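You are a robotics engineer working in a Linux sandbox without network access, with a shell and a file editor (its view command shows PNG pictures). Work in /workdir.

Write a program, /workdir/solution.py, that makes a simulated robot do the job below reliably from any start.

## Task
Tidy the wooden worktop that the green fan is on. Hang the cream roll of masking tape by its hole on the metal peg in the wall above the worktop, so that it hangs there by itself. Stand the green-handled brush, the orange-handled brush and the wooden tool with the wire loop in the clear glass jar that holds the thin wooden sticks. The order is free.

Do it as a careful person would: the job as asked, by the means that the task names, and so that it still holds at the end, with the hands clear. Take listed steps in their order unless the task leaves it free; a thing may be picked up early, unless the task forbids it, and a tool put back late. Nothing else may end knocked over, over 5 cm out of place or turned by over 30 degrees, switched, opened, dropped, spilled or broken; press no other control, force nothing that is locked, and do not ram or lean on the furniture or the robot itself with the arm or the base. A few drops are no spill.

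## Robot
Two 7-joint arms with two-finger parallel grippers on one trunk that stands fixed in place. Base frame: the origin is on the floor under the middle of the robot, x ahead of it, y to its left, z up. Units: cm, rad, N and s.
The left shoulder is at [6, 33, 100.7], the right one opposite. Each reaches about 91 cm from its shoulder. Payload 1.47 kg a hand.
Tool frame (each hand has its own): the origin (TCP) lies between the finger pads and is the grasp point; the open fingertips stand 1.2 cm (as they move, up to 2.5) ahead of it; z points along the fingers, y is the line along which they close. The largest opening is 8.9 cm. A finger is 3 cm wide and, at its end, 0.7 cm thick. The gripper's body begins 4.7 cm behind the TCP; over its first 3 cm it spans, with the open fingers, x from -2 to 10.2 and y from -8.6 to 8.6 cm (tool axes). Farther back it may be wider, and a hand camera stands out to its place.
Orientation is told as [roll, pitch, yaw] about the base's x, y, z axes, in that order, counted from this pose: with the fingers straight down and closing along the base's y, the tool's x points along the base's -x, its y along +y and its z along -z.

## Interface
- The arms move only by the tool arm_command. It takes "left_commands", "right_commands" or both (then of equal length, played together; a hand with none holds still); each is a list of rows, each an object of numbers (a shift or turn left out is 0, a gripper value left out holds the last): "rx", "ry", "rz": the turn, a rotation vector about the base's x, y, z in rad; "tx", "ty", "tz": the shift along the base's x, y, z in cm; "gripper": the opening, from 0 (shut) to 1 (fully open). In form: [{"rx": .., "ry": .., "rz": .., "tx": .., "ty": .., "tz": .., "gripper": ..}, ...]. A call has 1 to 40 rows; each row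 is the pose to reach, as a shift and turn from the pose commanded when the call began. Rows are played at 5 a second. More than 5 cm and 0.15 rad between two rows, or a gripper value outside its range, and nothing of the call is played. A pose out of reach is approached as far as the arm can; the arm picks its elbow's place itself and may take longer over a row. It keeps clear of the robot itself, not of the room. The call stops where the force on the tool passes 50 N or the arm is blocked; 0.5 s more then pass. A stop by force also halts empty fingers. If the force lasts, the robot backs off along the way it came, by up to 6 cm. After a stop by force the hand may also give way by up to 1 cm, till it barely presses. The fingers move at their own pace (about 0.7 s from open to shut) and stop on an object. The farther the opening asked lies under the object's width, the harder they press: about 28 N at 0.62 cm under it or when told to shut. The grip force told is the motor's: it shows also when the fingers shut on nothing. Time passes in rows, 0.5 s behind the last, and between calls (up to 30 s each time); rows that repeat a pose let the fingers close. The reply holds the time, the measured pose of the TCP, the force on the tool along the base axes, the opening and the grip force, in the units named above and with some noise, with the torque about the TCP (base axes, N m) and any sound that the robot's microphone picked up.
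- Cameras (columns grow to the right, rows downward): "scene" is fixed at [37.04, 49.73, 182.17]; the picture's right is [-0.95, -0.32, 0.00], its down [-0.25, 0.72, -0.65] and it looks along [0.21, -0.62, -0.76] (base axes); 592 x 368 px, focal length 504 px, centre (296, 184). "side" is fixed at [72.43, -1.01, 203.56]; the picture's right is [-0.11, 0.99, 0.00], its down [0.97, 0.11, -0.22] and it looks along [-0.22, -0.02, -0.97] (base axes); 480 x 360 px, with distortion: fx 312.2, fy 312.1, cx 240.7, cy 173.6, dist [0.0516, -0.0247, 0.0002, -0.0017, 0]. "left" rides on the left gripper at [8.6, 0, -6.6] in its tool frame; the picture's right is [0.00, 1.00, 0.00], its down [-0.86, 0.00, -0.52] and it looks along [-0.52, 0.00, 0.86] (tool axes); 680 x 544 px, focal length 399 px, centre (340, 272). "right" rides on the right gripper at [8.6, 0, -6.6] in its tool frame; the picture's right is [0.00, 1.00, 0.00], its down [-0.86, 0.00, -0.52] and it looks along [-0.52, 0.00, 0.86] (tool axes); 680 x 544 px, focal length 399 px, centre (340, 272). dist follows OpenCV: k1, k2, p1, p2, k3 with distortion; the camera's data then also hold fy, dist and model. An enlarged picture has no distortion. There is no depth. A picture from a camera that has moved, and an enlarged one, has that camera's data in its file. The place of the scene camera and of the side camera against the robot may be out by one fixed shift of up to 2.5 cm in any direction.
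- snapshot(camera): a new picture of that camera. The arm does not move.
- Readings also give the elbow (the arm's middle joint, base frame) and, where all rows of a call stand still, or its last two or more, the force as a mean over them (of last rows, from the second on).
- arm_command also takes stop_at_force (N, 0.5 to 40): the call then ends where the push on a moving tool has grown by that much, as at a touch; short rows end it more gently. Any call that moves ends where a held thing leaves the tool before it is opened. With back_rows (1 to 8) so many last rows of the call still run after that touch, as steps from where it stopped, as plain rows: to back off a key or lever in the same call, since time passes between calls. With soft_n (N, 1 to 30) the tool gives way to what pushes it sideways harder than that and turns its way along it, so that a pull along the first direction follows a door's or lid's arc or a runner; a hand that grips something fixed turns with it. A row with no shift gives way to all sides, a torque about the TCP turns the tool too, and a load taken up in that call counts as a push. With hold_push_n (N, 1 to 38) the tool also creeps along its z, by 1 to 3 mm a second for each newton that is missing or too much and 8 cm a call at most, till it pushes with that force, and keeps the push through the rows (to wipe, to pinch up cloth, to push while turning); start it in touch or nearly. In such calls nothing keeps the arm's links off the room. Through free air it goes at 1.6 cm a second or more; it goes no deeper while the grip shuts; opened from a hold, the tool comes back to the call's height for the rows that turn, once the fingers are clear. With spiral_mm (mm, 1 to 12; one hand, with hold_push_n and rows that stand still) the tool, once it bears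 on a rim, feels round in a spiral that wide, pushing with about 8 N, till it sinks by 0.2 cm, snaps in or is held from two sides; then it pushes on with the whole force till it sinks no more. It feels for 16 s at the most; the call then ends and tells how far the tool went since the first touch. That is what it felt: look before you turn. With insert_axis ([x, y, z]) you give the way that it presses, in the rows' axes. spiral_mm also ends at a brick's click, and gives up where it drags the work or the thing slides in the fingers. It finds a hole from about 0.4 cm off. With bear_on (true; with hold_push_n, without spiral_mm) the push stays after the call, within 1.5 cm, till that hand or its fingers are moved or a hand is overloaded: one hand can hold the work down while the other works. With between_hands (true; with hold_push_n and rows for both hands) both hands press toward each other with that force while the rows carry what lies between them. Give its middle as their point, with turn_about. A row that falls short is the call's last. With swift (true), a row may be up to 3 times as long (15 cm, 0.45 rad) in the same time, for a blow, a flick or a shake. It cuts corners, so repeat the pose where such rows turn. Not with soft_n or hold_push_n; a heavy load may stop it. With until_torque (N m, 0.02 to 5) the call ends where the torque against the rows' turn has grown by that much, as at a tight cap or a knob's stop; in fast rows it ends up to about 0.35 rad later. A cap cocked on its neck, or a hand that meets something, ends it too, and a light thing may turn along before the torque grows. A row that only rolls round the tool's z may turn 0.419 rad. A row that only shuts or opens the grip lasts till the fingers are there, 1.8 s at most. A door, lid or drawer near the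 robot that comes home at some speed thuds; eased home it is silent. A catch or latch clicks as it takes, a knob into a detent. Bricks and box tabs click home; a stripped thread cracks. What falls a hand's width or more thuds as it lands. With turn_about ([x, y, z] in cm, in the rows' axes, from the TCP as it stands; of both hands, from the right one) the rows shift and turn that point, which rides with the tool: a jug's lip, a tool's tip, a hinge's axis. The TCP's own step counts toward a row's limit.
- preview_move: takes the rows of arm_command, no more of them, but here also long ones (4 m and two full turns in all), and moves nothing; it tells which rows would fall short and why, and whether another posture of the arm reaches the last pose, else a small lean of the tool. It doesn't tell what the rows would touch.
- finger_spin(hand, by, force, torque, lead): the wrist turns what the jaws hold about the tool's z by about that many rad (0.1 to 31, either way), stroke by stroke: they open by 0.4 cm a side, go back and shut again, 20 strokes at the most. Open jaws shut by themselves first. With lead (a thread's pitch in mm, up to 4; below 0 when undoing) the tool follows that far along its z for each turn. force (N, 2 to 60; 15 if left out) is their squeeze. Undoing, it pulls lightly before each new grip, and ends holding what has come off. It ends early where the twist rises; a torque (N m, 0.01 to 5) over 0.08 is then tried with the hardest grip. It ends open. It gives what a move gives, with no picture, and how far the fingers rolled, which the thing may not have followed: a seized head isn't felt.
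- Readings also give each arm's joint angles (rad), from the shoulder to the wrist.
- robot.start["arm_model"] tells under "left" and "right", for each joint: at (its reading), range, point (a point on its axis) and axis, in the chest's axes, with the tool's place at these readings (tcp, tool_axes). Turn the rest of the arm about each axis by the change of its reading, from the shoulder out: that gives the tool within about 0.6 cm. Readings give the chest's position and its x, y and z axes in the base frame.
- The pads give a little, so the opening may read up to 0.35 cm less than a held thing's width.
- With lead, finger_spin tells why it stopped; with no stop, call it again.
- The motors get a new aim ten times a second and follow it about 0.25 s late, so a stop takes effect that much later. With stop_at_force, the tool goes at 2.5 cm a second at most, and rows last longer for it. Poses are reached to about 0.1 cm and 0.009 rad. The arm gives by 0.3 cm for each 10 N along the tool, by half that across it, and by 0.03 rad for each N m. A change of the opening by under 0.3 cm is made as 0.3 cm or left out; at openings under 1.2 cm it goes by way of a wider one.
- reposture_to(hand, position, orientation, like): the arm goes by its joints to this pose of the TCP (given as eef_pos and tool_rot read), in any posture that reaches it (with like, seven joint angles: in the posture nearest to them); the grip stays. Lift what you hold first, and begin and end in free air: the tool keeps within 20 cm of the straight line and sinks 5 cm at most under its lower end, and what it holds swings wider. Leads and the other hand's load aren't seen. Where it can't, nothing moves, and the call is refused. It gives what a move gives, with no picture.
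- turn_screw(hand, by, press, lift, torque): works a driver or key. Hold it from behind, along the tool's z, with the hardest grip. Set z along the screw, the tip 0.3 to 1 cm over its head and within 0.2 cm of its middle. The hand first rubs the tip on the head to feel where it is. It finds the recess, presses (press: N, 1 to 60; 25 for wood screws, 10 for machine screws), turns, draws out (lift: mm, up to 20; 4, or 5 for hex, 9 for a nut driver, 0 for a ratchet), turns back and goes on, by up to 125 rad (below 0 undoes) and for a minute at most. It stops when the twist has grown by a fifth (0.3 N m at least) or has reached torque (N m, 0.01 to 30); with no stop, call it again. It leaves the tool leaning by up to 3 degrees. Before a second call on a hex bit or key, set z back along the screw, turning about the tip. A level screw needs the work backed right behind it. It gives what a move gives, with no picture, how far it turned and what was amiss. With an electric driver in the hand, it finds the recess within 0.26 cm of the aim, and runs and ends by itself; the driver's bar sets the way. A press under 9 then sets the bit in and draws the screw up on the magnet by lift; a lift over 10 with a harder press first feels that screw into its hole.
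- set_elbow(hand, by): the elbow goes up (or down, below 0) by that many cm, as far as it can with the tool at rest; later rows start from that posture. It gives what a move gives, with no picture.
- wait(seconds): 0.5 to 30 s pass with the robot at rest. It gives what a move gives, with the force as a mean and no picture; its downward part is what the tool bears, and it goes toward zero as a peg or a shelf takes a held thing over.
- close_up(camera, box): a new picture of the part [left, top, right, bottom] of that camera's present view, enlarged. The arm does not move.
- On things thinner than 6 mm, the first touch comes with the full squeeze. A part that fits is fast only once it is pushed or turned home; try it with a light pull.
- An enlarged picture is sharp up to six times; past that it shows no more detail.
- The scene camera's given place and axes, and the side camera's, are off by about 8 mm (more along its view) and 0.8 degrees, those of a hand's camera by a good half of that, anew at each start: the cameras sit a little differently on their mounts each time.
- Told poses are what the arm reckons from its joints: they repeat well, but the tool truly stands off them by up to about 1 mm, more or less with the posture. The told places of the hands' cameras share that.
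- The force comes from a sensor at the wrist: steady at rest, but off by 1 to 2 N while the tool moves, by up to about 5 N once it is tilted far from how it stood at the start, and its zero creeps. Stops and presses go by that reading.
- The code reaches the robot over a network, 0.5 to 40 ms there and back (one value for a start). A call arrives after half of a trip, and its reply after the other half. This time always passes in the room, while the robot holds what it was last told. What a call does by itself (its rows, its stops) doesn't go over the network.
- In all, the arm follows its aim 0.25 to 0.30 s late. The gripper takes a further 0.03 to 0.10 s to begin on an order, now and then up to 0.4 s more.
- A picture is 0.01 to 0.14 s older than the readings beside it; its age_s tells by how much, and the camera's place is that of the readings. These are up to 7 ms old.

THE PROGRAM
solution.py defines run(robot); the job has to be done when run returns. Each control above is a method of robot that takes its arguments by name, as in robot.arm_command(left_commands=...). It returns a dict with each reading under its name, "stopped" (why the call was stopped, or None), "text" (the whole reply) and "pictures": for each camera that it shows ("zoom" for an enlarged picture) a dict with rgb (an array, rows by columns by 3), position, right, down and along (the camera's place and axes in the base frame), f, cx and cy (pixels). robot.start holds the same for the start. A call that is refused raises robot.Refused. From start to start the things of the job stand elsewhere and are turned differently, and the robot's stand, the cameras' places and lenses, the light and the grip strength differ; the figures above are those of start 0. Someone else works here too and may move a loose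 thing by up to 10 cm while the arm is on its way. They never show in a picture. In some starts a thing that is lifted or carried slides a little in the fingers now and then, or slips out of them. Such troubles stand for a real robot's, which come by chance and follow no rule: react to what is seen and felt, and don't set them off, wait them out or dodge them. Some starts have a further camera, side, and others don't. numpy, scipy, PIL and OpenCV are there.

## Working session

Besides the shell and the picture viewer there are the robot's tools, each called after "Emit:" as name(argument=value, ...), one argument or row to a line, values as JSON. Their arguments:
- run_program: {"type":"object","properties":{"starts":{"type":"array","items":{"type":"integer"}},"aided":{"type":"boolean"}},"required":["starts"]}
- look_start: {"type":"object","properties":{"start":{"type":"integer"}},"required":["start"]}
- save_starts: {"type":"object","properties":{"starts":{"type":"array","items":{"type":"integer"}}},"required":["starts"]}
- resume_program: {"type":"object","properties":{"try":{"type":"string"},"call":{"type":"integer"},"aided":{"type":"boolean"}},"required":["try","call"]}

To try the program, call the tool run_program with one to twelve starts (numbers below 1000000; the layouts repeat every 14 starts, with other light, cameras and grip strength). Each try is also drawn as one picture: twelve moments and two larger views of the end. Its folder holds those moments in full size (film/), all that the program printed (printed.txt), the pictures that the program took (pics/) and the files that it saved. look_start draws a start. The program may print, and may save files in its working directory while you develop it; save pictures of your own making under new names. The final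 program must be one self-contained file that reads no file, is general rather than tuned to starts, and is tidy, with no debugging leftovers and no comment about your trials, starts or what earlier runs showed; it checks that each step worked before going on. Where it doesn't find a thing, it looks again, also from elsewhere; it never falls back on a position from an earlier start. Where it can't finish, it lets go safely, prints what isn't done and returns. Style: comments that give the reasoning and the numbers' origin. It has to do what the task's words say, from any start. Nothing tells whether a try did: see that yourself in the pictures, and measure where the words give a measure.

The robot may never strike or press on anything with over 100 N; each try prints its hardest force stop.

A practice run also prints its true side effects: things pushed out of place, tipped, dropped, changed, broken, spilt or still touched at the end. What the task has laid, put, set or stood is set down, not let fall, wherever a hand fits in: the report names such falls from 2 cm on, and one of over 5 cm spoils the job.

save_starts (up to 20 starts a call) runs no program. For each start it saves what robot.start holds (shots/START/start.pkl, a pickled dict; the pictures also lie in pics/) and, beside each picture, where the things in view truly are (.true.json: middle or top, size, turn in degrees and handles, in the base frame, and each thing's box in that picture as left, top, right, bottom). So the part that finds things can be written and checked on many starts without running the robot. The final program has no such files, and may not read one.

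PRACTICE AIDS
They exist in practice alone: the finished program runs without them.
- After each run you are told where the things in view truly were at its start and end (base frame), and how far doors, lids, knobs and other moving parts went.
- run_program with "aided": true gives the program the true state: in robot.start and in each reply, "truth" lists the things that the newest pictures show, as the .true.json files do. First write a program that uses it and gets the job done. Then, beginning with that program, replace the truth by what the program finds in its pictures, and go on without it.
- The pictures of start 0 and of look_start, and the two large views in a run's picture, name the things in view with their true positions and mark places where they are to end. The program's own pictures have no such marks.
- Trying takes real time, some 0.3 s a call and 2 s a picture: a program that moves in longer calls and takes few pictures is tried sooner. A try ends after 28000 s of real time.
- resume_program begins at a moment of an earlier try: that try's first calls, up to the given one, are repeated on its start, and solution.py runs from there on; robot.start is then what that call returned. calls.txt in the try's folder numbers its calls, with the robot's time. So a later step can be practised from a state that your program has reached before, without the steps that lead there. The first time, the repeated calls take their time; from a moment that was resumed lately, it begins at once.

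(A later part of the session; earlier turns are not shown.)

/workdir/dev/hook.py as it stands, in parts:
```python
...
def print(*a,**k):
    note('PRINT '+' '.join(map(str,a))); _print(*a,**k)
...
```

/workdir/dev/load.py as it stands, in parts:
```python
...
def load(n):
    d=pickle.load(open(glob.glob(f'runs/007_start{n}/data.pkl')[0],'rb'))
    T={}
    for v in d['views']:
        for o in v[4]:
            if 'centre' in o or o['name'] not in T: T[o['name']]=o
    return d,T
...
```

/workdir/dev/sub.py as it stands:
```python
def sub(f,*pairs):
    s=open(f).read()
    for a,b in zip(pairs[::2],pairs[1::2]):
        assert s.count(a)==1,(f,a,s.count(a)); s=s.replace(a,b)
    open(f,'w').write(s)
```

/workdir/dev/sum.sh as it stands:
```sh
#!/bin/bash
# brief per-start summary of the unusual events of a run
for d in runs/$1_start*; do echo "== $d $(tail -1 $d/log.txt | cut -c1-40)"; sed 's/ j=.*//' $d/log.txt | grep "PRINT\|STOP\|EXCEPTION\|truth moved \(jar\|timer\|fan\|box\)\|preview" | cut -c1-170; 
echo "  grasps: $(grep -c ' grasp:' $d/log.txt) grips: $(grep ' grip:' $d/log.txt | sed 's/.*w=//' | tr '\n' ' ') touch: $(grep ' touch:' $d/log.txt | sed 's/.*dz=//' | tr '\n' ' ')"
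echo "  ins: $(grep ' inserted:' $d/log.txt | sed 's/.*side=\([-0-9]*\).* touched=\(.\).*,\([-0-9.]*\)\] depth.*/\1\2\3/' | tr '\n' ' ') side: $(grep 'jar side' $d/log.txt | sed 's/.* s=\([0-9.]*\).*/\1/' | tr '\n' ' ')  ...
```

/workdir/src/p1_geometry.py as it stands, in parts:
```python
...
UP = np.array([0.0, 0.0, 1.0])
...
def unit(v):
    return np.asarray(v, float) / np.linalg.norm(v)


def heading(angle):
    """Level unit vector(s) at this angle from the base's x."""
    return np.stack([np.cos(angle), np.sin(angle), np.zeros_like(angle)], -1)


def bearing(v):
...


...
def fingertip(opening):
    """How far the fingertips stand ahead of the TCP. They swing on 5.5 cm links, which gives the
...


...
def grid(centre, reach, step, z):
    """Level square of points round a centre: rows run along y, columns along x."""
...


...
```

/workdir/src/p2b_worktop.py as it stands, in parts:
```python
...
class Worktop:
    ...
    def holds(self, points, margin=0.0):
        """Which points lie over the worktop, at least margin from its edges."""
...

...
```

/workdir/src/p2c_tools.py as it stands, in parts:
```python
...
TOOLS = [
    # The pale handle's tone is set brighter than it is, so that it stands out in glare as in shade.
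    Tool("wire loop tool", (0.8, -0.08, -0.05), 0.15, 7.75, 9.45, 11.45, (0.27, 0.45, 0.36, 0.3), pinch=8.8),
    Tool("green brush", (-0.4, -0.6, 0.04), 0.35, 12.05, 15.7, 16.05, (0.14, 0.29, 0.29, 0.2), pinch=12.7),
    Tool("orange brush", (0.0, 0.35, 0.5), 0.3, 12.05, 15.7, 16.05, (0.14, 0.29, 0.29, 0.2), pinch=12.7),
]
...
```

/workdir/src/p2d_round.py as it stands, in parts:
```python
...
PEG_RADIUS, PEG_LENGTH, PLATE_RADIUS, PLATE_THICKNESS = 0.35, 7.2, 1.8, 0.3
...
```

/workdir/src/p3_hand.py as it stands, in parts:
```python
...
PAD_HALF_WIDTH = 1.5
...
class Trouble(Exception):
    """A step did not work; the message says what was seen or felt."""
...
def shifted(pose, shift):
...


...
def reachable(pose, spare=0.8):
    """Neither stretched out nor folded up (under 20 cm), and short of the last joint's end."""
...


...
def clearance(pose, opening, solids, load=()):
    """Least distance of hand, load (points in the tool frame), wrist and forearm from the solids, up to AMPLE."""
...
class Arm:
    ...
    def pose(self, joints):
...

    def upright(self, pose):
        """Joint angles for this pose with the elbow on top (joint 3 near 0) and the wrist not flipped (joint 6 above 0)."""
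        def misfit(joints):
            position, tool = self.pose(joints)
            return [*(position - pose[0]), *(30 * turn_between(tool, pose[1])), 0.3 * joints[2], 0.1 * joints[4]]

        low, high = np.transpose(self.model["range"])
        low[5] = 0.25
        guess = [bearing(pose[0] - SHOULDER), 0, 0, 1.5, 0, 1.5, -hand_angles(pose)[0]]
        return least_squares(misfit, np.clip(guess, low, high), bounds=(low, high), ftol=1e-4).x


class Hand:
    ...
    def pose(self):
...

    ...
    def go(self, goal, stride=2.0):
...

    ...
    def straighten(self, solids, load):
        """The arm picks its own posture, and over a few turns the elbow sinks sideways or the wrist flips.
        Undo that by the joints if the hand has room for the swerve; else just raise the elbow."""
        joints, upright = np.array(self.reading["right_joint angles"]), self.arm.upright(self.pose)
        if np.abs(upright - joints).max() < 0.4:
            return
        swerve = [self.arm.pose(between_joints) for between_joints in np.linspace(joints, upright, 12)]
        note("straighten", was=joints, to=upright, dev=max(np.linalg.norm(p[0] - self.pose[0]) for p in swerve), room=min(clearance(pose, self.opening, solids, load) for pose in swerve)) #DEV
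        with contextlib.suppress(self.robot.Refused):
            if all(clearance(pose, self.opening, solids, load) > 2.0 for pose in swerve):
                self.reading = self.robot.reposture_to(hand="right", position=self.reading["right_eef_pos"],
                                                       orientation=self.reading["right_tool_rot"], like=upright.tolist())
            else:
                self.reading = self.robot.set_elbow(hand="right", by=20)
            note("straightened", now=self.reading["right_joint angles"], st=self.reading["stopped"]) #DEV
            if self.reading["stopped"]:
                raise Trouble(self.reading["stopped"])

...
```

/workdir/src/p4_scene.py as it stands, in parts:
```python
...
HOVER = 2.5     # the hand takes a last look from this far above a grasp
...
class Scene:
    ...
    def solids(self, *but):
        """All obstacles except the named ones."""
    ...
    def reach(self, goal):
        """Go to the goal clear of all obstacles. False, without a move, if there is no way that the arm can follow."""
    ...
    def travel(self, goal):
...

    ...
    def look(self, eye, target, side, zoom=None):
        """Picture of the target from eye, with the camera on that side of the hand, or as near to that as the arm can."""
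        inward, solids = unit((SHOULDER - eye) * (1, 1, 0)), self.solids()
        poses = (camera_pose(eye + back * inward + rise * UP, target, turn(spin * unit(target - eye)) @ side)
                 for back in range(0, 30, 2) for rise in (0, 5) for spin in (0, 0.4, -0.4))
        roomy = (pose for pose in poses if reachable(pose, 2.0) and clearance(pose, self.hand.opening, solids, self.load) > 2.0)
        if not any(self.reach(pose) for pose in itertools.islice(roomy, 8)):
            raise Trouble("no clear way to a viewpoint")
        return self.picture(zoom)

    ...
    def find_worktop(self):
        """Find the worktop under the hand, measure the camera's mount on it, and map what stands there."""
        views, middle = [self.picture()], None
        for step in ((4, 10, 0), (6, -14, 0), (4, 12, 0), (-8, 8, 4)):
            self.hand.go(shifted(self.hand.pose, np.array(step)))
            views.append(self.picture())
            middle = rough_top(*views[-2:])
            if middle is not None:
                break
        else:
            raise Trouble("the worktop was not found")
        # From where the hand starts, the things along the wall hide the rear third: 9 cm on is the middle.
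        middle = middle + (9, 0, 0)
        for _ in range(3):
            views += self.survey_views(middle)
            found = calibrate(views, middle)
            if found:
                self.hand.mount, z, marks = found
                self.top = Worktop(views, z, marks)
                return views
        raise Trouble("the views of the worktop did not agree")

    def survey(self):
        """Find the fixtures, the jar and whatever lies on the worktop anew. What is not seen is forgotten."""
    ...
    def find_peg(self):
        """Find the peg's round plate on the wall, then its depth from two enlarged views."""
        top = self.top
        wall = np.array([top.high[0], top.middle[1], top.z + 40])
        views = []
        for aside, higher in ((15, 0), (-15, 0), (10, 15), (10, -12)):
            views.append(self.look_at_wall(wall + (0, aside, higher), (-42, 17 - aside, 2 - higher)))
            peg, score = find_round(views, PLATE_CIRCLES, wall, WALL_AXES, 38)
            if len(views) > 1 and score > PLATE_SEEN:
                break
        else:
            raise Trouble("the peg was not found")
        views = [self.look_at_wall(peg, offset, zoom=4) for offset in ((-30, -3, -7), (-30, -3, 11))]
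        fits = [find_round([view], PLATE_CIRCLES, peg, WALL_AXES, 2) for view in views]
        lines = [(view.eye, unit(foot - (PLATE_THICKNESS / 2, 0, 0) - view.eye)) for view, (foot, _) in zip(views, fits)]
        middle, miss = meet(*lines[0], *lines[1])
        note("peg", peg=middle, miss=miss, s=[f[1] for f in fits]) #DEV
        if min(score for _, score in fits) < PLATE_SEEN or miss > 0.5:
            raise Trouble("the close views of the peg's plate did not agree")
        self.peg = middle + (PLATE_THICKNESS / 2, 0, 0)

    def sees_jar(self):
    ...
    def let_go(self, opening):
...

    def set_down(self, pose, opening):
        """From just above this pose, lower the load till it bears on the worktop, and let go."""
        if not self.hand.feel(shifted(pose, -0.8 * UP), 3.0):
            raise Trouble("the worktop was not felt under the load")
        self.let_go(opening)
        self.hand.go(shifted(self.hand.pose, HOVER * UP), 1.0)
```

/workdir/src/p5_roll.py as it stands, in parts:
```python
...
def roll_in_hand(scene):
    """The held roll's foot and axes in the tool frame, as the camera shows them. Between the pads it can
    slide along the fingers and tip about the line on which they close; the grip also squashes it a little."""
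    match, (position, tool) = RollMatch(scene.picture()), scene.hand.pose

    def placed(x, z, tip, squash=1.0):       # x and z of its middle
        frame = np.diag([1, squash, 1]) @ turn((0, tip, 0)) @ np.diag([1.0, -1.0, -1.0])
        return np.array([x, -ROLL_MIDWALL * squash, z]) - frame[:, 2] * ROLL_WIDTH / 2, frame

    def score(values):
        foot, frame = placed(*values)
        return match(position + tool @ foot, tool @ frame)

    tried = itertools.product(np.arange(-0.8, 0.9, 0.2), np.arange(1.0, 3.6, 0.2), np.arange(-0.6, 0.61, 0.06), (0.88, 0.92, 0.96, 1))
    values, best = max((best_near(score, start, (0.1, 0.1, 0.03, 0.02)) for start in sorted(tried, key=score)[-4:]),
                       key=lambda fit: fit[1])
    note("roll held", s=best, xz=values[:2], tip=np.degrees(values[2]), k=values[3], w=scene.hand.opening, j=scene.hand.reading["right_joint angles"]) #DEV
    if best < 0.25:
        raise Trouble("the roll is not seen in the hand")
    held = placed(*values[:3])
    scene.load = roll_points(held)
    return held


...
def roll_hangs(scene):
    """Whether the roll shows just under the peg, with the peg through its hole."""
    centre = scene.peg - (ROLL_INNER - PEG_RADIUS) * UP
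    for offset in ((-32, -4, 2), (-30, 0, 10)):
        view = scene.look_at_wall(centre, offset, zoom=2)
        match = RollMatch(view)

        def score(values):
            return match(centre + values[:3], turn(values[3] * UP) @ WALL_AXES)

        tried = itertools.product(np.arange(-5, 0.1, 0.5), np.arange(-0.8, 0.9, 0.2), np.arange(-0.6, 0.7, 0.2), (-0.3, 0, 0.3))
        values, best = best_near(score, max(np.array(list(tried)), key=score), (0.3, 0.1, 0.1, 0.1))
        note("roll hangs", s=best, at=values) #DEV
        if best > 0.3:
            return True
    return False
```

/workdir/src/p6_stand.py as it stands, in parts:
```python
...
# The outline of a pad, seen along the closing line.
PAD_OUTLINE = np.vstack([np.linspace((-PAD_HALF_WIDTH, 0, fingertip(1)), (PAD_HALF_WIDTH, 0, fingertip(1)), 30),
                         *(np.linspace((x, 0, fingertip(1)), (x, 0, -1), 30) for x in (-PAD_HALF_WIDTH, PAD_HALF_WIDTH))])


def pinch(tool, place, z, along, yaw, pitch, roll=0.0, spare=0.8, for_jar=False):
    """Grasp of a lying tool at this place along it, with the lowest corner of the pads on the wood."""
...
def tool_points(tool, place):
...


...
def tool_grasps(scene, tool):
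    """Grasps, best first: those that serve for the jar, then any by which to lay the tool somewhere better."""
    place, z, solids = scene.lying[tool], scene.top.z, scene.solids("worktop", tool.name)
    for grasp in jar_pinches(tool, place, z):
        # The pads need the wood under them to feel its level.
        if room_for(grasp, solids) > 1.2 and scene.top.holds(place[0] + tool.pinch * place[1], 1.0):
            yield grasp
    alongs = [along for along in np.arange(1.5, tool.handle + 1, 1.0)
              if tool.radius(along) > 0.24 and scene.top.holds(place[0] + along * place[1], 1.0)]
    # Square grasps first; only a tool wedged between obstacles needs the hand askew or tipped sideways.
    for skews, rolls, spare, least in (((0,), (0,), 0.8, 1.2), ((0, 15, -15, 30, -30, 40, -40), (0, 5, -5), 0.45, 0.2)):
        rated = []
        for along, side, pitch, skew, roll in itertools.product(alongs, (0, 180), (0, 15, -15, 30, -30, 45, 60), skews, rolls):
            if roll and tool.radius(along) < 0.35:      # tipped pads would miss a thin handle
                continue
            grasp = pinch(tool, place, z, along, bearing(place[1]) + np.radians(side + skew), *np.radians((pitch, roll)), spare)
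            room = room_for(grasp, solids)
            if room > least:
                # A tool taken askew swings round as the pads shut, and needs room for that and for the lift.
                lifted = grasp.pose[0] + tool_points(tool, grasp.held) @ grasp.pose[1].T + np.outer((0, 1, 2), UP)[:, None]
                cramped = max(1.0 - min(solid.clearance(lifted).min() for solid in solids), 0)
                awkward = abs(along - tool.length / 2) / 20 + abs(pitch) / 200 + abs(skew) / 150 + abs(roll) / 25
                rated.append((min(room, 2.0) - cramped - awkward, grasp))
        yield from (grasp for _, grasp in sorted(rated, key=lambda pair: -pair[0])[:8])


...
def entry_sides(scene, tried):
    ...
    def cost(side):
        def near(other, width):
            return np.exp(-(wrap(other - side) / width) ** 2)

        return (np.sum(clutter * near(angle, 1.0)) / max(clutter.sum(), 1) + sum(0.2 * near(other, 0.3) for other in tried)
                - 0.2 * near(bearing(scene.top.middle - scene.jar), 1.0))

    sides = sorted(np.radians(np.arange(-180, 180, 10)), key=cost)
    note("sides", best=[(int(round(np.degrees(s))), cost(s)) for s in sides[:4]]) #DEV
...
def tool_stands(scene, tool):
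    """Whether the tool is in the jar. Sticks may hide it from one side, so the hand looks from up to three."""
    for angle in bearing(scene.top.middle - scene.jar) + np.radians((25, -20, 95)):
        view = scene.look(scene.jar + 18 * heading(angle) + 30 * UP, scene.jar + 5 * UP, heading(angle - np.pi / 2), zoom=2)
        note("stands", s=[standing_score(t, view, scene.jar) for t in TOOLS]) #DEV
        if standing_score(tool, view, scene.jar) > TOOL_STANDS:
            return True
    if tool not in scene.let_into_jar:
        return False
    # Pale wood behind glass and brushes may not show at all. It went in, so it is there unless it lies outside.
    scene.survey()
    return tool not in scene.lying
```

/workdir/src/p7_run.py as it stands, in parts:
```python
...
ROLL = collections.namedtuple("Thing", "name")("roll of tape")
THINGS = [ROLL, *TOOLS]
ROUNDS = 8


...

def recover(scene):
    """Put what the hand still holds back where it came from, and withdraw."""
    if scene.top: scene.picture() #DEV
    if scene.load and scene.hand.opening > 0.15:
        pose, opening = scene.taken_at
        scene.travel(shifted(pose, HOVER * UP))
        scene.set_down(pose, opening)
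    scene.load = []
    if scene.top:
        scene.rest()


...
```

```bash
cd /workdir && cat > dev/t.py <<'EOF'
exec(open('dev/sub.py').read())
sub('src/p3_hand.py',
'''"""Joint angles for this pose with the elbow on top (joint 3 near 0) and the wrist not flipped (joint 6 above 0)."""''',
'''"""Joint angles for this pose with the elbow on top (joint 3 near 0) and no wrist flip (joint 6 above 0)."""''',
'''                self.reading = self.robot.reposture_to(hand="right", position=self.reading["right_eef_pos"],
                                                       orientation=self.reading["right_tool_rot"], like=upright.tolist())
''','''                self.reading = self.robot.reposture_to(
                    hand="right", position=self.reading["right_eef_pos"], orientation=self.reading["right_tool_rot"],
                    like=upright.tolist())
''')
sub('src/p4_scene.py',
'''"""Picture of the target from eye, with the camera on that side of the hand, or as near to that as the arm can."""''',
'''"""Picture of the target from eye, the camera on that side of the hand, or as near to that as the arm can."""''',
'''        roomy = (pose for pose in poses if reachable(pose, 2.0) and clearance(pose, self.hand.opening, solids, self.load) > 2.0)
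''','''        roomy = (pose for pose in poses
                 if reachable(pose, 2.0) and clearance(pose, self.hand.opening, solids, self.load) > 2.0)
''',
'''        lines = [(view.eye, unit(foot - (PLATE_THICKNESS / 2, 0, 0) - view.eye)) for view, (foot, _) in zip(views, fits)]
''','''        inset = np.array([PLATE_THICKNESS / 2, 0, 0])       # from the plate's middle to the wall
        lines = [(view.eye, unit(foot - inset - view.eye)) for view, (foot, _) in zip(views, fits)]
''',
'''        self.peg = middle + (PLATE_THICKNESS / 2, 0, 0)
''','''        self.peg = middle + inset
''',
'''        self.let_go(opening)
        self.hand.go(shifted(self.hand.pose, HOVER * UP), 1.0)
''','''        self.let_go(opening)
        self.hand.go(shifted(self.hand.pose, HOVER * UP), 1.0)

    def put_back(self):
        """Set the load down as it was picked up: at the same place, or else at the nearest free one."""
        (pose, opening), solids = self.taken_at, self.solids("worktop")
        for shift in sorted(grid((0, 0), 20, 4, 0).reshape(-1, 3), key=np.linalg.norm):
            place = shifted(pose, shift)
            free = (self.top.holds(place[0] + self.load[0] @ place[1].T, 0.5).all()
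                    and clearance(place, opening, solids, self.load) > 0.1)
            # A load that has slid or pivoted in the fingers needs more room under the hand.
            if free and any(self.reach(shifted(place, rise * UP)) for rise in (HOVER, 7, 13)):
                return self.set_down(place, opening)
        raise Trouble("there is no place to put the load back")
''')
sub('src/p5_roll.py',
'''    tried = itertools.product(np.arange(-0.8, 0.9, 0.2), np.arange(1.0, 3.6, 0.2), np.arange(-0.6, 0.61, 0.06), (0.88, 0.92, 0.96, 1))
''','''    tried = itertools.product(np.arange(-0.8, 0.9, 0.2), np.arange(1.0, 3.6, 0.2), np.arange(-0.6, 0.61, 0.06),
                              (0.88, 0.92, 0.96, 1))
''',
'''        def score(values):
            return match(centre''','''        def score(values):      # its shift from there, and its swing about the upright
            return match(centre''',
'''        tried = itertools.product(np.arange(-5, 0.1, 0.5), np.arange(-0.8, 0.9, 0.2), np.arange(-0.6, 0.7, 0.2), (-0.3, 0, 0.3))
''','''        tried = itertools.product(np.arange(-5, 0.1, 0.5), np.arange(-0.8, 0.9, 0.2), np.arange(-0.6, 0.7, 0.2),
                                  (-0.3, 0, 0.3))
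''')
sub('src/p6_stand.py',
'''PAD_OUTLINE = np.vstack([np.linspace((-PAD_HALF_WIDTH, 0, fingertip(1)), (PAD_HALF_WIDTH, 0, fingertip(1)), 30),
                         *(np.linspace((x, 0, fingertip(1)), (x, 0, -1), 30) for x in (-PAD_HALF_WIDTH, PAD_HALF_WIDTH))])
''','''PAD_OUTLINE = np.vstack([np.linspace(a, b, 30) for a, b in itertools.pairwise([
    (-PAD_HALF_WIDTH, 0, -1), (-PAD_HALF_WIDTH, 0, fingertip(1)),
    (PAD_HALF_WIDTH, 0, fingertip(1)), (PAD_HALF_WIDTH, 0, -1)])])
''',
'''    # Square grasps first; only a tool wedged''','''    pitches = (0, 15, -15, 30, -30, 45, 60)
    # Square grasps first; only a tool wedged''',
'''itertools.product(alongs, (0, 180), (0, 15, -15, 30, -30, 45, 60), skews, rolls):''','''itertools.product(alongs, (0, 180), pitches, skews, rolls):''',
'''            grasp = pinch(tool, place, z, along, bearing(place[1]) + np.radians(side + skew), *np.radians((pitch, roll)), spare)
''','''            yaw = bearing(place[1]) + np.radians(side + skew)
            grasp = pinch(tool, place, z, along, yaw, np.radians(pitch), np.radians(roll), spare)
''',
'''                lifted = grasp.pose[0] + tool_points(tool, grasp.held) @ grasp.pose[1].T + np.outer((0, 1, 2), UP)[:, None]
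''','''                swung = grasp.pose[0] + tool_points(tool, grasp.held) @ grasp.pose[1].T
                lifted = swung + np.outer((0, 1, 2), UP)[:, None]
''',
'''        return (np.sum(clutter * near(angle, 1.0)) / max(clutter.sum(), 1) + sum(0.2 * near(other, 0.3) for other in tried)
                - 0.2 * near(bearing(scene.top.middle - scene.jar), 1.0))
''','''        return (np.sum(clutter * near(angle, 1.0)) / max(clutter.sum(), 1)
                - 0.2 * near(bearing(scene.top.middle - scene.jar), 1.0)
                + sum(0.2 * near(other, 0.3) for other in tried))
''',
'''        view = scene.look(scene.jar + 18 * heading(angle) + 30 * UP, scene.jar + 5 * UP, heading(angle - np.pi / 2), zoom=2)
''','''        eye = scene.jar + 18 * heading(angle) + 30 * UP
        view = scene.look(eye, scene.jar + 5 * UP, heading(angle - np.pi / 2), zoom=2)
''')
sub('src/p7_run.py',
'''    """Put what the hand still holds back where it came from, and withdraw."""''','''    """Put back what the hand still holds, and withdraw. Fingers that have lost their load stand shut."""''',
'''        pose, opening = scene.taken_at
        scene.travel(shifted(pose, HOVER * UP))
        scene.set_down(pose, opening)
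''','''        scene.put_back()
''',
'''    recover(scene)
    for thing in undone:
        print(f"Not done: the {thing.name} is not in its place.")
''','''    for _ in range(3):
        try:
            recover(scene)
            break
        except (Trouble, robot.Refused) as trouble:
            print(f"Setback while withdrawing: {trouble}")
    for thing in THINGS:
        if thing in undone:
            print(f"Not done: the {thing.name} is not seen in its place.")
''',
'''THINGS = [ROLL, *TOOLS]
''','''THINGS = [ROLL, *TOOLS]
THINGS = [*TOOLS, ROLL] #DEV
''')
EOF
python dev/t.py && python dev/build.py && cat dev/fake.py | head -70
```

```text
1608 lines
# kinematic dry run of the planning, with perception stubbed by the true layout
import sys,glob,pickle,json,time,traceback
for f in sorted(glob.glob('src/p*.py')): exec(compile(open(f).read(),f,'exec'))
VERB=set(os.environ.get('V','').split(',')) if (os:=__import__('os')) else 0
def note(tag,**k):
    if tag in VERB: print('    ',tag,{a:(np.round(b,2).tolist() if not isinstance(b,(str,bool,type(None))) else b) for a,b in k.items() if a!='j'})
def truth(n):
    T={}
    for f in glob.glob(f'shots/{n}/pics/*.true.json'):
        j=json.load(open(f))
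        for o in (j if isinstance(j,list) else j.get('things',j.get('truth'))): T.setdefault(o['name'],o)
    return T
class Robot:
    class Refused(Exception): pass
    def __init__(s,n):
        s.start=pickle.load(open(f'shots/{n}/start.pkl','rb')); s.rows=0; s.w=8.88
        s.p=np.array(s.start['right_eef_pos']); s.R=Rotation.from_euler('xyz',s.start['right_tool_rot']).as_matrix()@FINGERS_DOWN
    def reply(s,st=None): return dict(s.start,stopped=st,right_eef_pos=s.p.tolist(),right_tool_rot=Rotation.from_matrix(s.R@FINGERS_DOWN.T).as_euler('xyz').tolist(),right_gripper_width=s.w)
    def arm_command(s,right_commands=(),left_commands=(),stop_at_force=None):
        last=np.zeros(3),np.eye(3)
        for r in right_commands:
            cur=np.array([r.get(k,0) for k in('tx','ty','tz')]),turn([r.get(k,0) for k in('rx','ry','rz')]); s.rows+=1
            if np.linalg.norm(cur[0]-last[0])>5 or np.linalg.norm(turn_between(last[1],cur[1]))>0.15: raise s.Refused('row too long %.1f %.2f'%(np.linalg.norm(cur[0]-last[0]),np.linalg.norm(turn_between(last[1],cur[1]))))
            last=cur
            if 'gripper' in r: s.w=max(r['gripper']*8.9,0.62)
        s.p=s.p+last[0]; s.R=last[1]@s.R
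        return s.reply()
    def preview_move(s,**k): return {}
def dry(n,move=None):
    T=truth(n); robot=Robot(n); roll=np.append(T['masking tape roll']['centre'][:2],87.0); jar=roll-(4,19,0)
    W=Worktop.__new__(Worktop); W.z=87.0; W.low=jar[:2]+(-22.8,-8); W.high=jar[:2]+(34.7,51.8); W.last_score=0
    W.solids={k:[Solid(p+jar+(*at,0)) for p in FIXTURES[k][1]+FIXTURES[k][2]] for k,at in (('fan',(18.2,36)),('drawers',(21.6,4.45)),('timer',(-12.8,-2.1)))}
    lying={}
    for t,k in zip(TOOLS,('wire loop tool','worn green brush','worn orange brush')):
        d=heading(np.radians(T[k]['yaw']+(0 if t is TOOLS[0] else 180))); lying[t]=(np.append(T[k]['centre'][:2],87+max(t.radii))-d*t.length/2,d)
    if move: jar=jar+move.get('jar',0); roll=roll+move.get('roll',0)
    G=globals()
    def survey(self):
        self.survey_views(W.middle); self.top=W; self.jar=jar
        if self.surveys==1: self.roll=roll; self.lying=dict(lying)
        Scene.cur=self
    def find_peg(self):
        top=self.top; wall=np.array([top.high[0],top.middle[1],127.0]); peg=np.append(W.low+(22.8+35.1,8+46),127.05)
        for aside,higher in ((15,0),(-15,0),(10,15),(10,-12)): self.look_at_wall(wall+(0,aside,higher),(-42,17-aside,2-higher))
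        for o in ((-30,-3,-7),(-30,-3,11)): self.look_at_wall(peg,o)
        self.peg=peg
    Scene.survey=survey; Scene.find_peg=find_peg; Scene.picture=lambda s,*a,**k:type('V',(),{'project':lambda s,p:p})()
    Hand.straighten=lambda *a:None
    def feel(s,goal,force,stride=0.15):
        who=traceback.extract_stack()[-2].name
        if who=='take_tool' and stride==0.08: s.go(shifted(goal,0.5*UP)); return True
        s.go(goal); return who=='set_down' or (who=='hang_roll' and force==2.5) or who=='lower_into_jar'
    Hand.feel=feel
    def rih(scene):
        frame=np.diag([1.0,-1,-1]); held=np.array([0,-ROLL_MIDWALL*.9,1.9])-frame[:,2]*ROLL_WIDTH/2,frame; scene.load=roll_points(held); return held
    def rh(scene):
        for o in ((-32,-4,2),(-30,0,10)): scene.look_at_wall(scene.peg-3.9*UP,o)
        return True
    G.update(roll_in_place=lambda s:True,roll_in_hand=rih,roll_hangs=rh,tool_in_place=lambda *a:True,find_lying_tool=lambda t,*a:Scene.cur.lying[t],held_tool=lambda t,v,g:g,find_round=lambda v,c,centre,*a:(centre,1.0),standing_score=lambda *a:1.0,
             entry_sides=lambda s,v:s.look_into_jar() and sorted(np.radians(np.arange(-180,180,10)),key=lambda a:abs(wrap(a-np.radians(move.get('side',70) if move else 70)))))
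    t=time.time(); run(robot); print(n,'rows %d (%.0f s) compute %.0f s'%(robot.rows,robot.rows/5,time.time()-t),flush=True)
if __name__=='__main__':
    for n in map(int,sys.argv[1:]): dry(n)
```

Emit:
run_program(
  starts=[59,61,63,65,66],
  aided=true,
)

```text
start 59: the program ran to its end; ended at 749 s after 397 calls; force stops 0; side effects: none; picture: runs/015_start59/film.png
truly, at the start (base frame, cm): masking tape roll middle [53.8, -22.0, 87.9], turned -90.0 degrees; wall peg top [81.5, 5.0, 127.5], turned -90.0 degrees; worn green brush middle [36.4, 6.2, 87.3], turned -177.0 degrees; stick jar top [49.8, -41.0, 87.5], turned -90.0 degrees; worn orange brush middle [64.1, 7.6, 87.3], turned 168.0 degrees; wire loop tool middle [59.2, -37.9, 87.4], turned 70.0 degrees; tap spout middle [71.7, 42.5, 113.0], turned to 0.0 degrees (shut 0.0, open 60.0)
truly, at the end (base frame, cm): masking tape roll middle [81.7, 4.9, 123.5], turned -84.0 degrees; wall peg top [81.5, 5.0, 127.5], turned -90.0 degrees; worn green brush middle [49.9, -41.9, 94.9], turned 78.0 degrees; stick jar top [49.8, -41.0, 87.5], turned -90.0 degrees; worn orange brush middle [49.4, -41.5, 95.0], turned 73.0 degrees; wire loop tool middle [51.1, -41.0, 93.0], turned -86.0 degrees; tap spout middle [71.7, 42.5, 113.0], turned to 0.0 degrees (shut 0.0, open 60.0); fan rotor middle [67.8, -5.0, 100.5], turned to -0.0 degrees (shut 0.0, open 360.0); wooden dowel middle [48.6, -41.3, 94.4], turned -162.0 degrees; wooden dowel middle [49.0, -41.6, 94.4], turned -161.0 degrees; wooden dowel middle [49.3, -42.7, 95.0], turned -156.0 degrees; wooden dowel middle [50.1, -42.2, 94.4], turned -37.0 degrees; stick jar middle [49.8, -41.0, 92.3], turned -90.0 degrees;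 small drying fan middle [68.0, -5.0, 98.0], turned -90.0 degrees; small rings drawer middle [70.5, -29.7, 93.6], slid to 0.0 (shut 0.0, open 8.5); dial middle [37.0, -43.0, 91.8], turned to 0.0 degrees (shut 0.0, open 355.0)
truly, parts that move: tap spout turns from 0 (shut) to 60 (open) degrees: 0 at the start, 0 to 0 on the way, 0 at the end; fan rotor turns from 0 (shut) to 360 (open) degrees: -0 at the start, -0 to -0 on the way, -0 at the end; fan switch slides from 0 (shut) to 14 (open) mm: 0 at the start, 0 to 0 on the way, 0 at the end; dial turns from 0 (shut) to 355 (open) degrees: 0 at the start, 0 to 0 on the way, 0 at the end; small rings drawer slides from 0 (shut) to 85 (open) mm: 0 at the start, 0 to 0 on the way, 0 at the end; small beads drawer slides from 0 (shut) to 85 (open) mm: 0 at the start, 0 to 0 on the way, 0 at the end; small bells drawer slides from 0 (shut) to 85 (open) mm: 0 at the start, 0 to 0 on the way, 0 at the end; small hooks drawer slides from 0 (shut) to 85 (open) mm: 0 at the start, 0 to 0 on the way, 0 at the end
Setback with the roll of tape: stopped in row 12 (right hand): the held thing left the tool; the commanded pose is now the measured one

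start 61: the program ran to its end; ended at 484 s after 265 calls; force stops 0; side effects: none; picture: runs/015_start61/film.png
truly, at the start (base frame, cm): masking tape roll middle [53.8, -32.0, 87.9], turned -90.0 degrees; wall peg top [81.5, -5.0, 127.5], turned -90.0 degrees; worn green brush middle [42.4, -24.8, 87.3], turned 90.0 degrees; stick jar top [49.8, -51.0, 87.5], turned -90.0 degrees; worn orange brush middle [54.6, -2.8, 87.3], turned 8.0 degrees; wire loop tool middle [57.8, -46.1, 87.4], turned -90.0 degrees; tap spout middle [71.7, 32.5, 113.0], turned to 0.0 degrees (shut 0.0, open 60.0)
truly, at the end (base frame, cm): masking tape roll middle [81.5, -5.1, 123.5], turned -84.0 degrees; wall peg top [81.5, -5.0, 127.5], turned -90.0 degrees; worn green brush middle [49.9, -51.9, 94.9], turned 64.0 degrees; stick jar top [49.8, -51.0, 87.5], turned -90.0 degrees; worn orange brush middle [49.2, -51.3, 95.0], turned 57.0 degrees; wire loop tool middle [48.9, -50.4, 93.1], turned -132.0 degrees; tap spout middle [71.7, 32.5, 113.0], turned to 0.0 degrees (shut 0.0, open 60.0); fan rotor middle [67.8, -15.0, 100.5], turned to -0.0 degrees (shut 0.0, open 360.0); wooden dowel middle [48.7, -51.3, 94.4], turned -161.0 degrees; wooden dowel middle [49.1, -51.6, 94.3], turned -159.0 degrees; wooden dowel middle [49.3, -52.7, 95.0], turned -156.0 degrees; wooden dowel middle [50.2, -52.2, 94.4], turned -38.0 degrees; stick jar middle [49.8, -51.0, 92.3], turned -90.0 degrees; small drying fan middle [68.0, -15.0, 98.0], turned -90.0 degrees; small rings drawer middle [70.5, -39.7, 93.6], slid to 0.0 (shut 0.0, open 8.5); dial middle [37.0, -53.0, 91.8], turned to 0.0 degrees (shut 0.0, open 355.0)
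truly, parts that move: tap spout turns from 0 (shut) to 60 (open) degrees: 0 at the start, 0 to 0 on the way, 0 at the end; fan rotor turns from 0 (shut) to 360 (open) degrees: -0 at the start, -0 to -0 on the way, -0 at the end; fan switch slides from 0 (shut) to 14 (open) mm: 0 at the start, 0 to 0 on the way, 0 at the end; dial turns from 0 (shut) to 355 (open) degrees: 0 at the start, 0 to 0 on the way, 0 at the end; small rings drawer slides from 0 (shut) to 85 (open) mm: 0 at the start, 0 to 0 on the way, 0 at the end; small beads drawer slides from 0 (shut) to 85 (open) mm: 0 at the start, 0 to 0 on the way, 0 at the end; small bells drawer slides from 0 (shut) to 85 (open) mm: 0 at the start, 0 to 0 on the way, 0 at the end; small hooks drawer slides from 0 (shut) to 85 (open) mm: 0 at the start, 0 to 0 on the way, 0 at the end

start 63: the program ran to its end; ended at 616 s after 336 calls; force stops 0; side effects: none; picture: runs/015_start63/film.png
truly, at the start (base frame, cm): masking tape roll middle [48.8, -27.0, 87.9], turned -90.0 degrees; wall peg top [76.5, 0.0, 127.5], turned -90.0 degrees; worn green brush middle [49.1, -9.0, 87.3], turned 133.0 degrees; stick jar top [44.8, -46.0, 87.5], turned -90.0 degrees; worn orange brush middle [40.0, 1.0, 87.3], turned 170.0 degrees; wire loop tool middle [60.9, -23.1, 87.4], turned -21.0 degrees; tap spout middle [66.7, 37.5, 113.0], turned to 0.0 degrees (shut 0.0, open 60.0)
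truly, at the end (base frame, cm): masking tape roll middle [76.1, 0.0, 123.5], turned -70.0 degrees; wall peg top [76.5, 0.0, 127.5], turned -90.0 degrees; worn green brush middle [44.9, -45.8, 95.3], turned 64.0 degrees; stick jar top [44.8, -46.0, 87.5], turned -90.0 degrees; worn orange brush middle [45.3, -45.2, 95.4], turned 61.0 degrees; wire loop tool middle [44.5, -45.8, 93.1], turned -129.0 degrees; tap spout middle [66.7, 37.5, 113.0], turned to 0.0 degrees (shut 0.0, open 60.0); fan rotor middle [62.8, -10.0, 100.5], turned to -0.0 degrees (shut 0.0, open 360.0); wooden dowel middle [43.5, -46.5, 94.5], turned -166.0 degrees; wooden dowel middle [44.1, -46.7, 94.4], turned -159.0 degrees; wooden dowel middle [44.3, -47.7, 95.0], turned -157.0 degrees; wooden dowel middle [45.2, -47.2, 94.4], turned -34.0 degrees; stick jar middle [44.8, -46.0, 92.3], turned -90.0 degrees; small drying fan middle [63.0, -10.0, 98.0], turned -90.0 degrees; small rings drawer middle [65.5, -34.7, 93.6], slid to 0.0 (shut 0.0, open 8.5); dial middle [32.0, -48.0, 91.8], turned to 0.0 degrees (shut 0.0, open 355.0)
truly, parts that move: tap spout turns from 0 (shut) to 60 (open) degrees: 0 at the start, 0 to 0 on the way, 0 at the end; fan rotor turns from 0 (shut) to 360 (open) degrees: -0 at the start, -0 to -0 on the way, -0 at the end; dial turns from 0 (shut) to 355 (open) degrees: 0 at the start, 0 to 0 on the way, 0 at the end; small rings drawer slides from 0 (shut) to 85 (open) mm: 0 at the start, 0 to 0 on the way, 0 at the end; fan switch slides from 0 (shut) to 14 (open) mm: 0 at the start, 0 to 0 on the way, 0 at the end; small beads drawer slides from 0 (shut) to 85 (open) mm: 0 at the start, 0 to 0 on the way, 0 at the end; small bells drawer slides from 0 (shut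) to 85 (open) mm: 0 at the start, 0 to 0 on the way, 0 at the end; small hooks drawer slides from 0 (shut) to 85 (open) mm: 0 at the start, 0 to 0 on the way, 0 at the end
Setback with the roll of tape: the roll is no longer where it was seen

start 65: the program ran to its end; ended at 517 s after 282 calls; force stops 0; side effects: none; picture: runs/015_start65/film.png
truly, at the start (base frame, cm): masking tape roll middle [53.8, -22.0, 87.9], turned -90.0 degrees; wall peg top [81.5, 5.0, 127.5], turned -90.0 degrees; worn green brush middle [36.5, -9.6, 87.3], turned -173.0 degrees; stick jar top [49.8, -41.0, 87.5], turned -90.0 degrees; worn orange brush middle [54.7, -5.1, 87.3], turned 77.0 degrees; wire loop tool middle [55.8, -32.9, 87.4], turned 18.0 degrees; tap spout middle [71.7, 42.5, 113.0], turned to 0.0 degrees (shut 0.0, open 60.0)
truly, at the end (base frame, cm): masking tape roll middle [82.1, 4.9, 123.4], turned -84.0 degrees; wall peg top [81.5, 5.0, 127.5], turned -90.0 degrees; worn green brush middle [50.1, -41.8, 94.9], turned 103.0 degrees; stick jar top [49.8, -41.0, 87.5], turned -90.0 degrees; worn orange brush middle [50.6, -41.0, 95.1], turned 110.0 degrees; wire loop tool middle [50.9, -40.9, 93.0], turned -81.0 degrees; tap spout middle [71.7, 42.5, 113.0], turned to 0.0 degrees (shut 0.0, open 60.0); fan rotor middle [67.8, -5.0, 100.5], turned to -0.0 degrees (shut 0.0, open 360.0); wooden dowel middle [48.6, -41.4, 94.4], turned -163.0 degrees; wooden dowel middle [49.0, -41.6, 94.4], turned -160.0 degrees; wooden dowel middle [49.3, -42.7, 95.0], turned -157.0 degrees; wooden dowel middle [50.1, -42.3, 94.4], turned -36.0 degrees; stick jar middle [49.8, -41.0, 92.3], turned -90.0 degrees; small drying fan middle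 [68.0, -5.0, 98.0], turned -90.0 degrees; small rings drawer middle [70.5, -29.7, 93.6], slid to 0.0 (shut 0.0, open 8.5); dial middle [37.0, -43.0, 91.8], turned to 0.0 degrees (shut 0.0, open 355.0)
truly, parts that move: tap spout turns from 0 (shut) to 60 (open) degrees: 0 at the start, 0 to 0 on the way, 0 at the end; fan rotor turns from 0 (shut) to 360 (open) degrees: -0 at the start, -0 to -0 on the way, -0 at the end; fan switch slides from 0 (shut) to 14 (open) mm: 0 at the start, 0 to 0 on the way, 0 at the end; dial turns from 0 (shut) to 355 (open) degrees: 0 at the start, 0 to 0 on the way, 0 at the end; small rings drawer slides from 0 (shut) to 85 (open) mm: 0 at the start, 0 to 0 on the way, 0 at the end; small beads drawer slides from 0 (shut) to 85 (open) mm: 0 at the start, 0 to 0 on the way, 0 at the end; small bells drawer slides from 0 (shut) to 85 (open) mm: 0 at the start, 0 to 0 on the way, 0 at the end; small hooks drawer slides from 0 (shut) to 85 (open) mm: 0 at the start, 0 to 0 on the way, 0 at the end

start 66: the program ran to its end; ended at 494 s after 275 calls; force stops 0; side effects: none; picture: runs/015_start66/film.png
truly, at the start (base frame, cm): masking tape roll middle [58.8, -22.0, 87.9], turned -90.0 degrees; wall peg top [86.5, 5.0, 127.5], turned -90.0 degrees; worn green brush middle [58.1, -4.6, 87.3], turned 71.0 degrees; stick jar top [54.8, -41.0, 87.5], turned -90.0 degrees; worn orange brush middle [41.3, -4.6, 87.3], turned 79.0 degrees; wire loop tool middle [62.5, -32.4, 87.4], turned -36.0 degrees; tap spout middle [76.7, 42.5, 113.0], turned to 0.0 degrees (shut 0.0, open 60.0)
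truly, at the end (base frame, cm): masking tape roll middle [85.6, 4.9, 123.5], turned -86.0 degrees; wall peg top [86.5, 5.0, 127.5], turned -90.0 degrees; worn green brush middle [54.7, -41.8, 94.9], turned 71.0 degrees; stick jar top [54.8, -41.0, 87.5], turned -90.0 degrees; worn orange brush middle [54.2, -41.4, 95.0], turned 67.0 degrees; wire loop tool middle [55.7, -41.1, 93.1], turned -101.0 degrees; tap spout middle [76.7, 42.5, 113.0], turned to 0.0 degrees (shut 0.0, open 60.0); fan rotor middle [72.8, -5.0, 100.5], turned to -0.0 degrees (shut 0.0, open 360.0); wooden dowel middle [53.6, -41.3, 94.5], turned -164.0 degrees; wooden dowel middle [54.0, -41.6, 94.4], turned -162.0 degrees; wooden dowel middle [54.3, -42.7, 95.0], turned -156.0 degrees; wooden dowel middle [55.2, -42.2, 94.4], turned -37.0 degrees; stick jar middle [54.8, -41.0, 92.3], turned -90.0 degrees; small drying fan middle [73.0, -5.0, 98.0], turned -90.0 degrees; small rings drawer middle [75.5, -29.7, 93.6], slid to 0.0 (shut 0.0, open 8.5); dial middle [42.0, -43.0, 91.8], turned to 0.0 degrees (shut 0.0, open 355.0)
truly, parts that move: tap spout turns from 0 (shut) to 60 (open) degrees: 0 at the start, 0 to 0 on the way, 0 at the end; fan rotor turns from 0 (shut) to 360 (open) degrees: -0 at the start, -0 to -0 on the way, -0 at the end; fan switch slides from 0 (shut) to 14 (open) mm: 0 at the start, 0 to 0 on the way, 0 at the end; dial turns from 0 (shut) to 355 (open) degrees: 0 at the start, 0 to 0 on the way, 0 at the end; small rings drawer slides from 0 (shut) to 85 (open) mm: 0 at the start, 0 to 0 on the way, 0 at the end; small beads drawer slides from 0 (shut) to 85 (open) mm: 0 at the start, 0 to 0 on the way, 0 at the end; small bells drawer slides from 0 (shut) to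 85 (open) mm: 0 at the start, 0 to 0 on the way, 0 at the end; small hooks drawer slides from 0 (shut) to 85 (open) mm: 0 at the start, 0 to 0 on the way, 0 at the end
```

```bash
cd /workdir && dev/sum.sh 015; for s in 59 61 63 65 66; do echo "-- $s"; sed 's/ j=.*//' runs/015_start$s/log.txt | grep "truth moved \(roll\|green\|orange\|loop\)" | cut -c1-130; done; sed 's/ j=.*//' runs/015_start63/log.txt | grep -v straighten | sed -n 1,200p | grep -n "inserted\|held\|stands\|sides" | cut -c1-150
```

```text
== runs/015_start59   749 c397 v95 end: real=800.73
  466 c251 v57 STOP: why=stopped in row 12 (right hand): the held thing left the tool; the comm at=[53.33,-21.81,110.84] w=0.00
  470 c251 v57 PRINT Setback with the roll of tape: stopped in row 12 (right hand): the held thing left the tool; the commanded pose is now the measured one: 
  grasps: 6 grips: 0.88 0.72 0.65 0.60 0.60 0.60 0.85 0.85  touch: -0.08 -0.05 -0.06 -0.05 -0.08 -0.06 
  ins: 80F3.19 80T0.42 80T0.37  side: 0.55 0.43 0.47 0.42 0.46 0.40  top: 0.51 0.50 0.47 0.44 0.40 0.40 0.37  held: -0.50|-0.30 -0.00|-0.15 -0.10|-0.20 
== runs/015_start61   484 c265 v60 end: real=512.42
  grasps: 5 grips: 0.88 0.71 0.63 0.61 0.61 0.84  touch: -0.06 -0.05 -0.05 -0.04 -0.06 
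  ins: 80F3.41 70T0.57 70T0.41  side: 0.53 0.44 0.42 0.41 0.41 0.39  top: 0.51 0.51 0.53 0.51  held: -0.25|-0.05 0.10|-0.05 0.05|-0.10 
== runs/015_start63   616 c336 v76 end: real=671.86
  459 c252 v56 PRINT Setback with the roll of tape: the roll is no longer where it was seen: 
  grasps: 6 grips: 0.79 0.72 0.65 0.58 0.65 0.58 0.83  touch: -0.21 -0.11 -0.22 -0.17 -0.19 -0.16 
  ins: 80F3.25 70F0.17 70T0.16  side: 0.55 0.48 0.46 0.39 0.44 0.39  top: 0.45 0.45 0.42 0.45 0.41  held: -0.20|-0.20 -0.00|-0.50 0.05|-0.50 
== runs/015_start65   517 c282 v63 end: real=547.59
  grasps: 6 grips: 0.88 0.73 0.65 0.60 0.60 0.83  touch: -0.11 -0.11 -0.11 -0.13 -0.08 
  ins: 80F3.67 80T0.43 80T0.55  side: 0.57 0.42 0.49 0.40 0.46 0.36  top: 0.51 0.51 0.47 0.41  held: -0.20|0.10 -0.00|-0.00 0.10|0.25 
== runs/015_start66   494 c275 v67 end: real=530.85
  grasps: 5 grips: 0.84 0.72 0.60 0.60 0.84  touch: -0.04 -0.04 -0.05 -0.04 
  ins: 80F3.39 70T0.48 80T0.44  side: 0.56 0.44 0.49 0.40 0.48 0.40  top: 0.52 0.52 0.48 0.47 0.41  held: -0.25|-0.15 0.10|-0.20 -0.00|-0.05 
-- 59
  108 c59 v15    truth moved loop: to=[43.9,-13.3,87.4] by=[-0.1,0.0,-2.4] yaw=163.00 tilt=1
  167 c91 v22    truth moved loop: to=[50.6,-40.7,93.0] by=[0.7,-1.2,-3.0] yaw=-82.00 tilt=72
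  237 c126 v29    truth moved green: to=[49.9,-10.2,87.3] by=[0.0,0.1,-2.5] yaw=-18.00 tilt=1
  285 c151 v35    truth moved loop: to=[50.9,-40.9,93.0] by=[0.3,-0.2,0.0] yaw=-81.00 tilt=73
  296 c157 v36    truth moved green: to=[50.0,-41.8,94.9] by=[0.1,-2.1,-0.6] yaw=89.00 tilt=67
  364 c192 v43    truth moved orange: to=[43.8,-7.2,87.3] by=[0.1,0.0,-2.5] yaw=-10.00 tilt=1
  424 c223 v50    truth moved orange: to=[49.4,-41.5,95.0] by=[-0.5,-1.8,-0.5] yaw=73.00 tilt=68
  470 c252 v58    truth moved roll: to=[54.3,-21.6,88.0] by=[0.7,0.5,-2.5] yaw=-91.00 tilt=0
  654 c346 v81    truth moved roll: to=[81.7,4.9,123.5] by=[8.5,0.0,-2.7] yaw=-84.00 tilt=85
-- 61
  115 c63 v15    truth moved loop: to=[34.8,-29.2,87.4] by=[0.2,0.0,-2.5] yaw=-97.00 tilt=1
  171 c95 v22    truth moved loop: to=[49.1,-50.3,93.1] by=[-0.9,-0.7,-3.0] yaw=-138.00 tilt=91
  235 c129 v29    truth moved green: to=[43.8,-23.0,87.3] by=[0.1,0.0,-2.5] yaw=60.00 tilt=1
  290 c161 v36    truth moved green: to=[49.4,-51.4,95.0] by=[-0.9,-1.6,-0.5] yaw=62.00 tilt=69
  368 c203 v46    truth moved green: to=[49.9,-51.9,94.9] by=[0.3,-0.3,0.0] yaw=64.00 tilt=67
  368 c203 v46    truth moved orange: to=[49.2,-51.3,95.0] by=[-1.0,-1.5,-0.5] yaw=57.00 tilt=69
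  450 c246 v55    truth moved roll: to=[81.5,-5.1,123.5] by=[8.3,0.0,-3.0] yaw=-84.00 tilt=85
-- 63
  112 c64 v15    truth moved loop: to=[29.3,-9.6,87.4] by=[0.0,0.0,-2.5] yaw=-59.00 tilt=1
  168 c96 v22    truth moved loop: to=[44.8,-45.6,93.0] by=[-0.5,-1.1,-3.3] yaw=-120.00 tilt=70
  239 c132 v29    truth moved green: to=[44.1,-15.3,87.3] by=[0.0,0.1,-2.4] yaw=-20.00 tilt=1
  296 c163 v36    truth moved green: to=[45.0,-45.6,95.3] by=[-0.4,-0.9,-0.2] yaw=63.00 tilt=76
  366 c198 v43    truth moved orange: to=[44.2,-15.4,87.3] by=[0.0,0.0,-2.5] yaw=-20.00 tilt=1
  424 c229 v50    truth moved green: to=[44.9,-45.8,95.3] by=[-0.1,-0.3,-0.1] yaw=64.00 tilt=76
  424 c229 v50    truth moved orange: to=[45.3,-45.2,95.4] by=[-0.2,-0.5,-0.1] yaw=61.00 tilt=79
  459 c252 v56    truth moved roll: to=[55.5,-20.8,87.9] by=[6.7,6.2,0.0] yaw=-89.00 tilt=0
  583 c317 v71    truth moved roll: to=[76.1,0.0,123.5] by=[8.3,0.2,-2.7] yaw=-70.00 tilt=85
-- 65
  141 c78 v17    truth moved loop: to=[43.6,-1.1,87.4] by=[0.0,0.1,-2.5] yaw=175.00 tilt=1
  196 c109 v24    truth moved loop: to=[50.8,-40.8,93.0] by=[0.8,-1.2,-3.1] yaw=-76.00 tilt=73
  266 c146 v31    truth moved green: to=[41.0,-13.2,87.3] by=[0.0,0.0,-2.5] yaw=-15.00 tilt=1
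  325 c177 v38    truth moved green: to=[50.2,-41.8,94.9] by=[0.3,-2.0,-0.6] yaw=94.00 tilt=68
  397 c217 v48    truth moved orange: to=[50.6,-41.0,95.1] by=[0.7,-1.3,-0.4] yaw=110.00 tilt=74
  478 c260 v57    truth moved roll: to=[82.1,4.9,123.4] by=[10.1,-0.1,-2.9] yaw=-84.00 tilt=85
-- 66
  124 c71 v17    truth moved loop: to=[48.7,-7.3,87.4] by=[0.1,0.0,-2.6] yaw=-104.00 tilt=1
  175 c101 v24    truth moved loop: to=[55.6,-40.9,93.0] by=[0.6,-1.3,-3.1] yaw=-92.00 tilt=72
  244 c140 v34    truth moved green: to=[54.7,-41.8,94.9] by=[-0.5,-2.0,-0.6] yaw=77.00 tilt=68
  316 c180 v44    truth moved orange: to=[54.2,-41.4,95.0] by=[-1.0,-1.7,-0.5] yaw=67.00 tilt=70
  398 c224 v53    truth moved roll: to=[85.6,4.9,123.5] by=[8.3,0.1,-2.8] yaw=-86.00 tilt=85
4:   54 c32 v10 sides: best=[[70.0,-0.08],[60.0,-0.07],[80.0,-0.07],[50.0,-0.05]]
19:  145 c84 v18 tool held: gain=0.46 start=-0.20 end=-0.20 skew=-0.05 step=0.13
24:  158 c89 v20 inserted: side=80.00 touched=False foot=[0.25,1.85,3.25] depth=9.26
28:  168 c96 v22 stands: s=[0.61,0.18,0.24]
30:  177 c101 v24 sides: best=[[70.0,0.0],[80.0,0.01],[60.0,0.01],[50.0,0.02]]
45:  272 c151 v32 tool held: gain=0.61 start=-0.00 end=-0.50 skew=0.13 step=0.64
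50:  286 c156 v34 inserted: side=70.00 touched=False foot=[0.61,1.69,0.17] depth=12.40
54:  296 c163 v36 stands: s=[0.6,0.45,0.25]
56:  305 c168 v38 sides: best=[[70.0,0.03],[80.0,0.04],[60.0,0.04],[90.0,0.05]]
71:  400 c217 v46 tool held: gain=0.62 start=0.05 end=-0.50 skew=0.13 step=1.22
76:  414 c222 v48 inserted: side=70.00 touched=True foot=[0.69,1.7,0.16] depth=12.40
82:  424 c229 v50 stands: s=[0.48,0.36,0.48]
89:  519 c283 v65 stands: s=[0.49,0.36,0.49]
90:  522 c286 v66 stands: s=[0.48,0.34,0.48]
91:  524 c289 v67 stands: s=[0.49,0.35,0.47]
95:  544 c300 v69 roll held: s=0.29 xz=[-0.24,2.42] tip=-1.36 k=0.89 w=0.83
97:  553 c305 v70 roll held: s=0.37 xz=[-0.23,2.5] tip=-1.27 k=0.88 w=0.83
101:  592 c321 v72 stands: s=[0.48,0.35,0.47]
102:  594 c324 v73 stands: s=[0.47,0.35,0.48]
103:  597 c327 v74 stands: s=[0.48,0.36,0.5]
```

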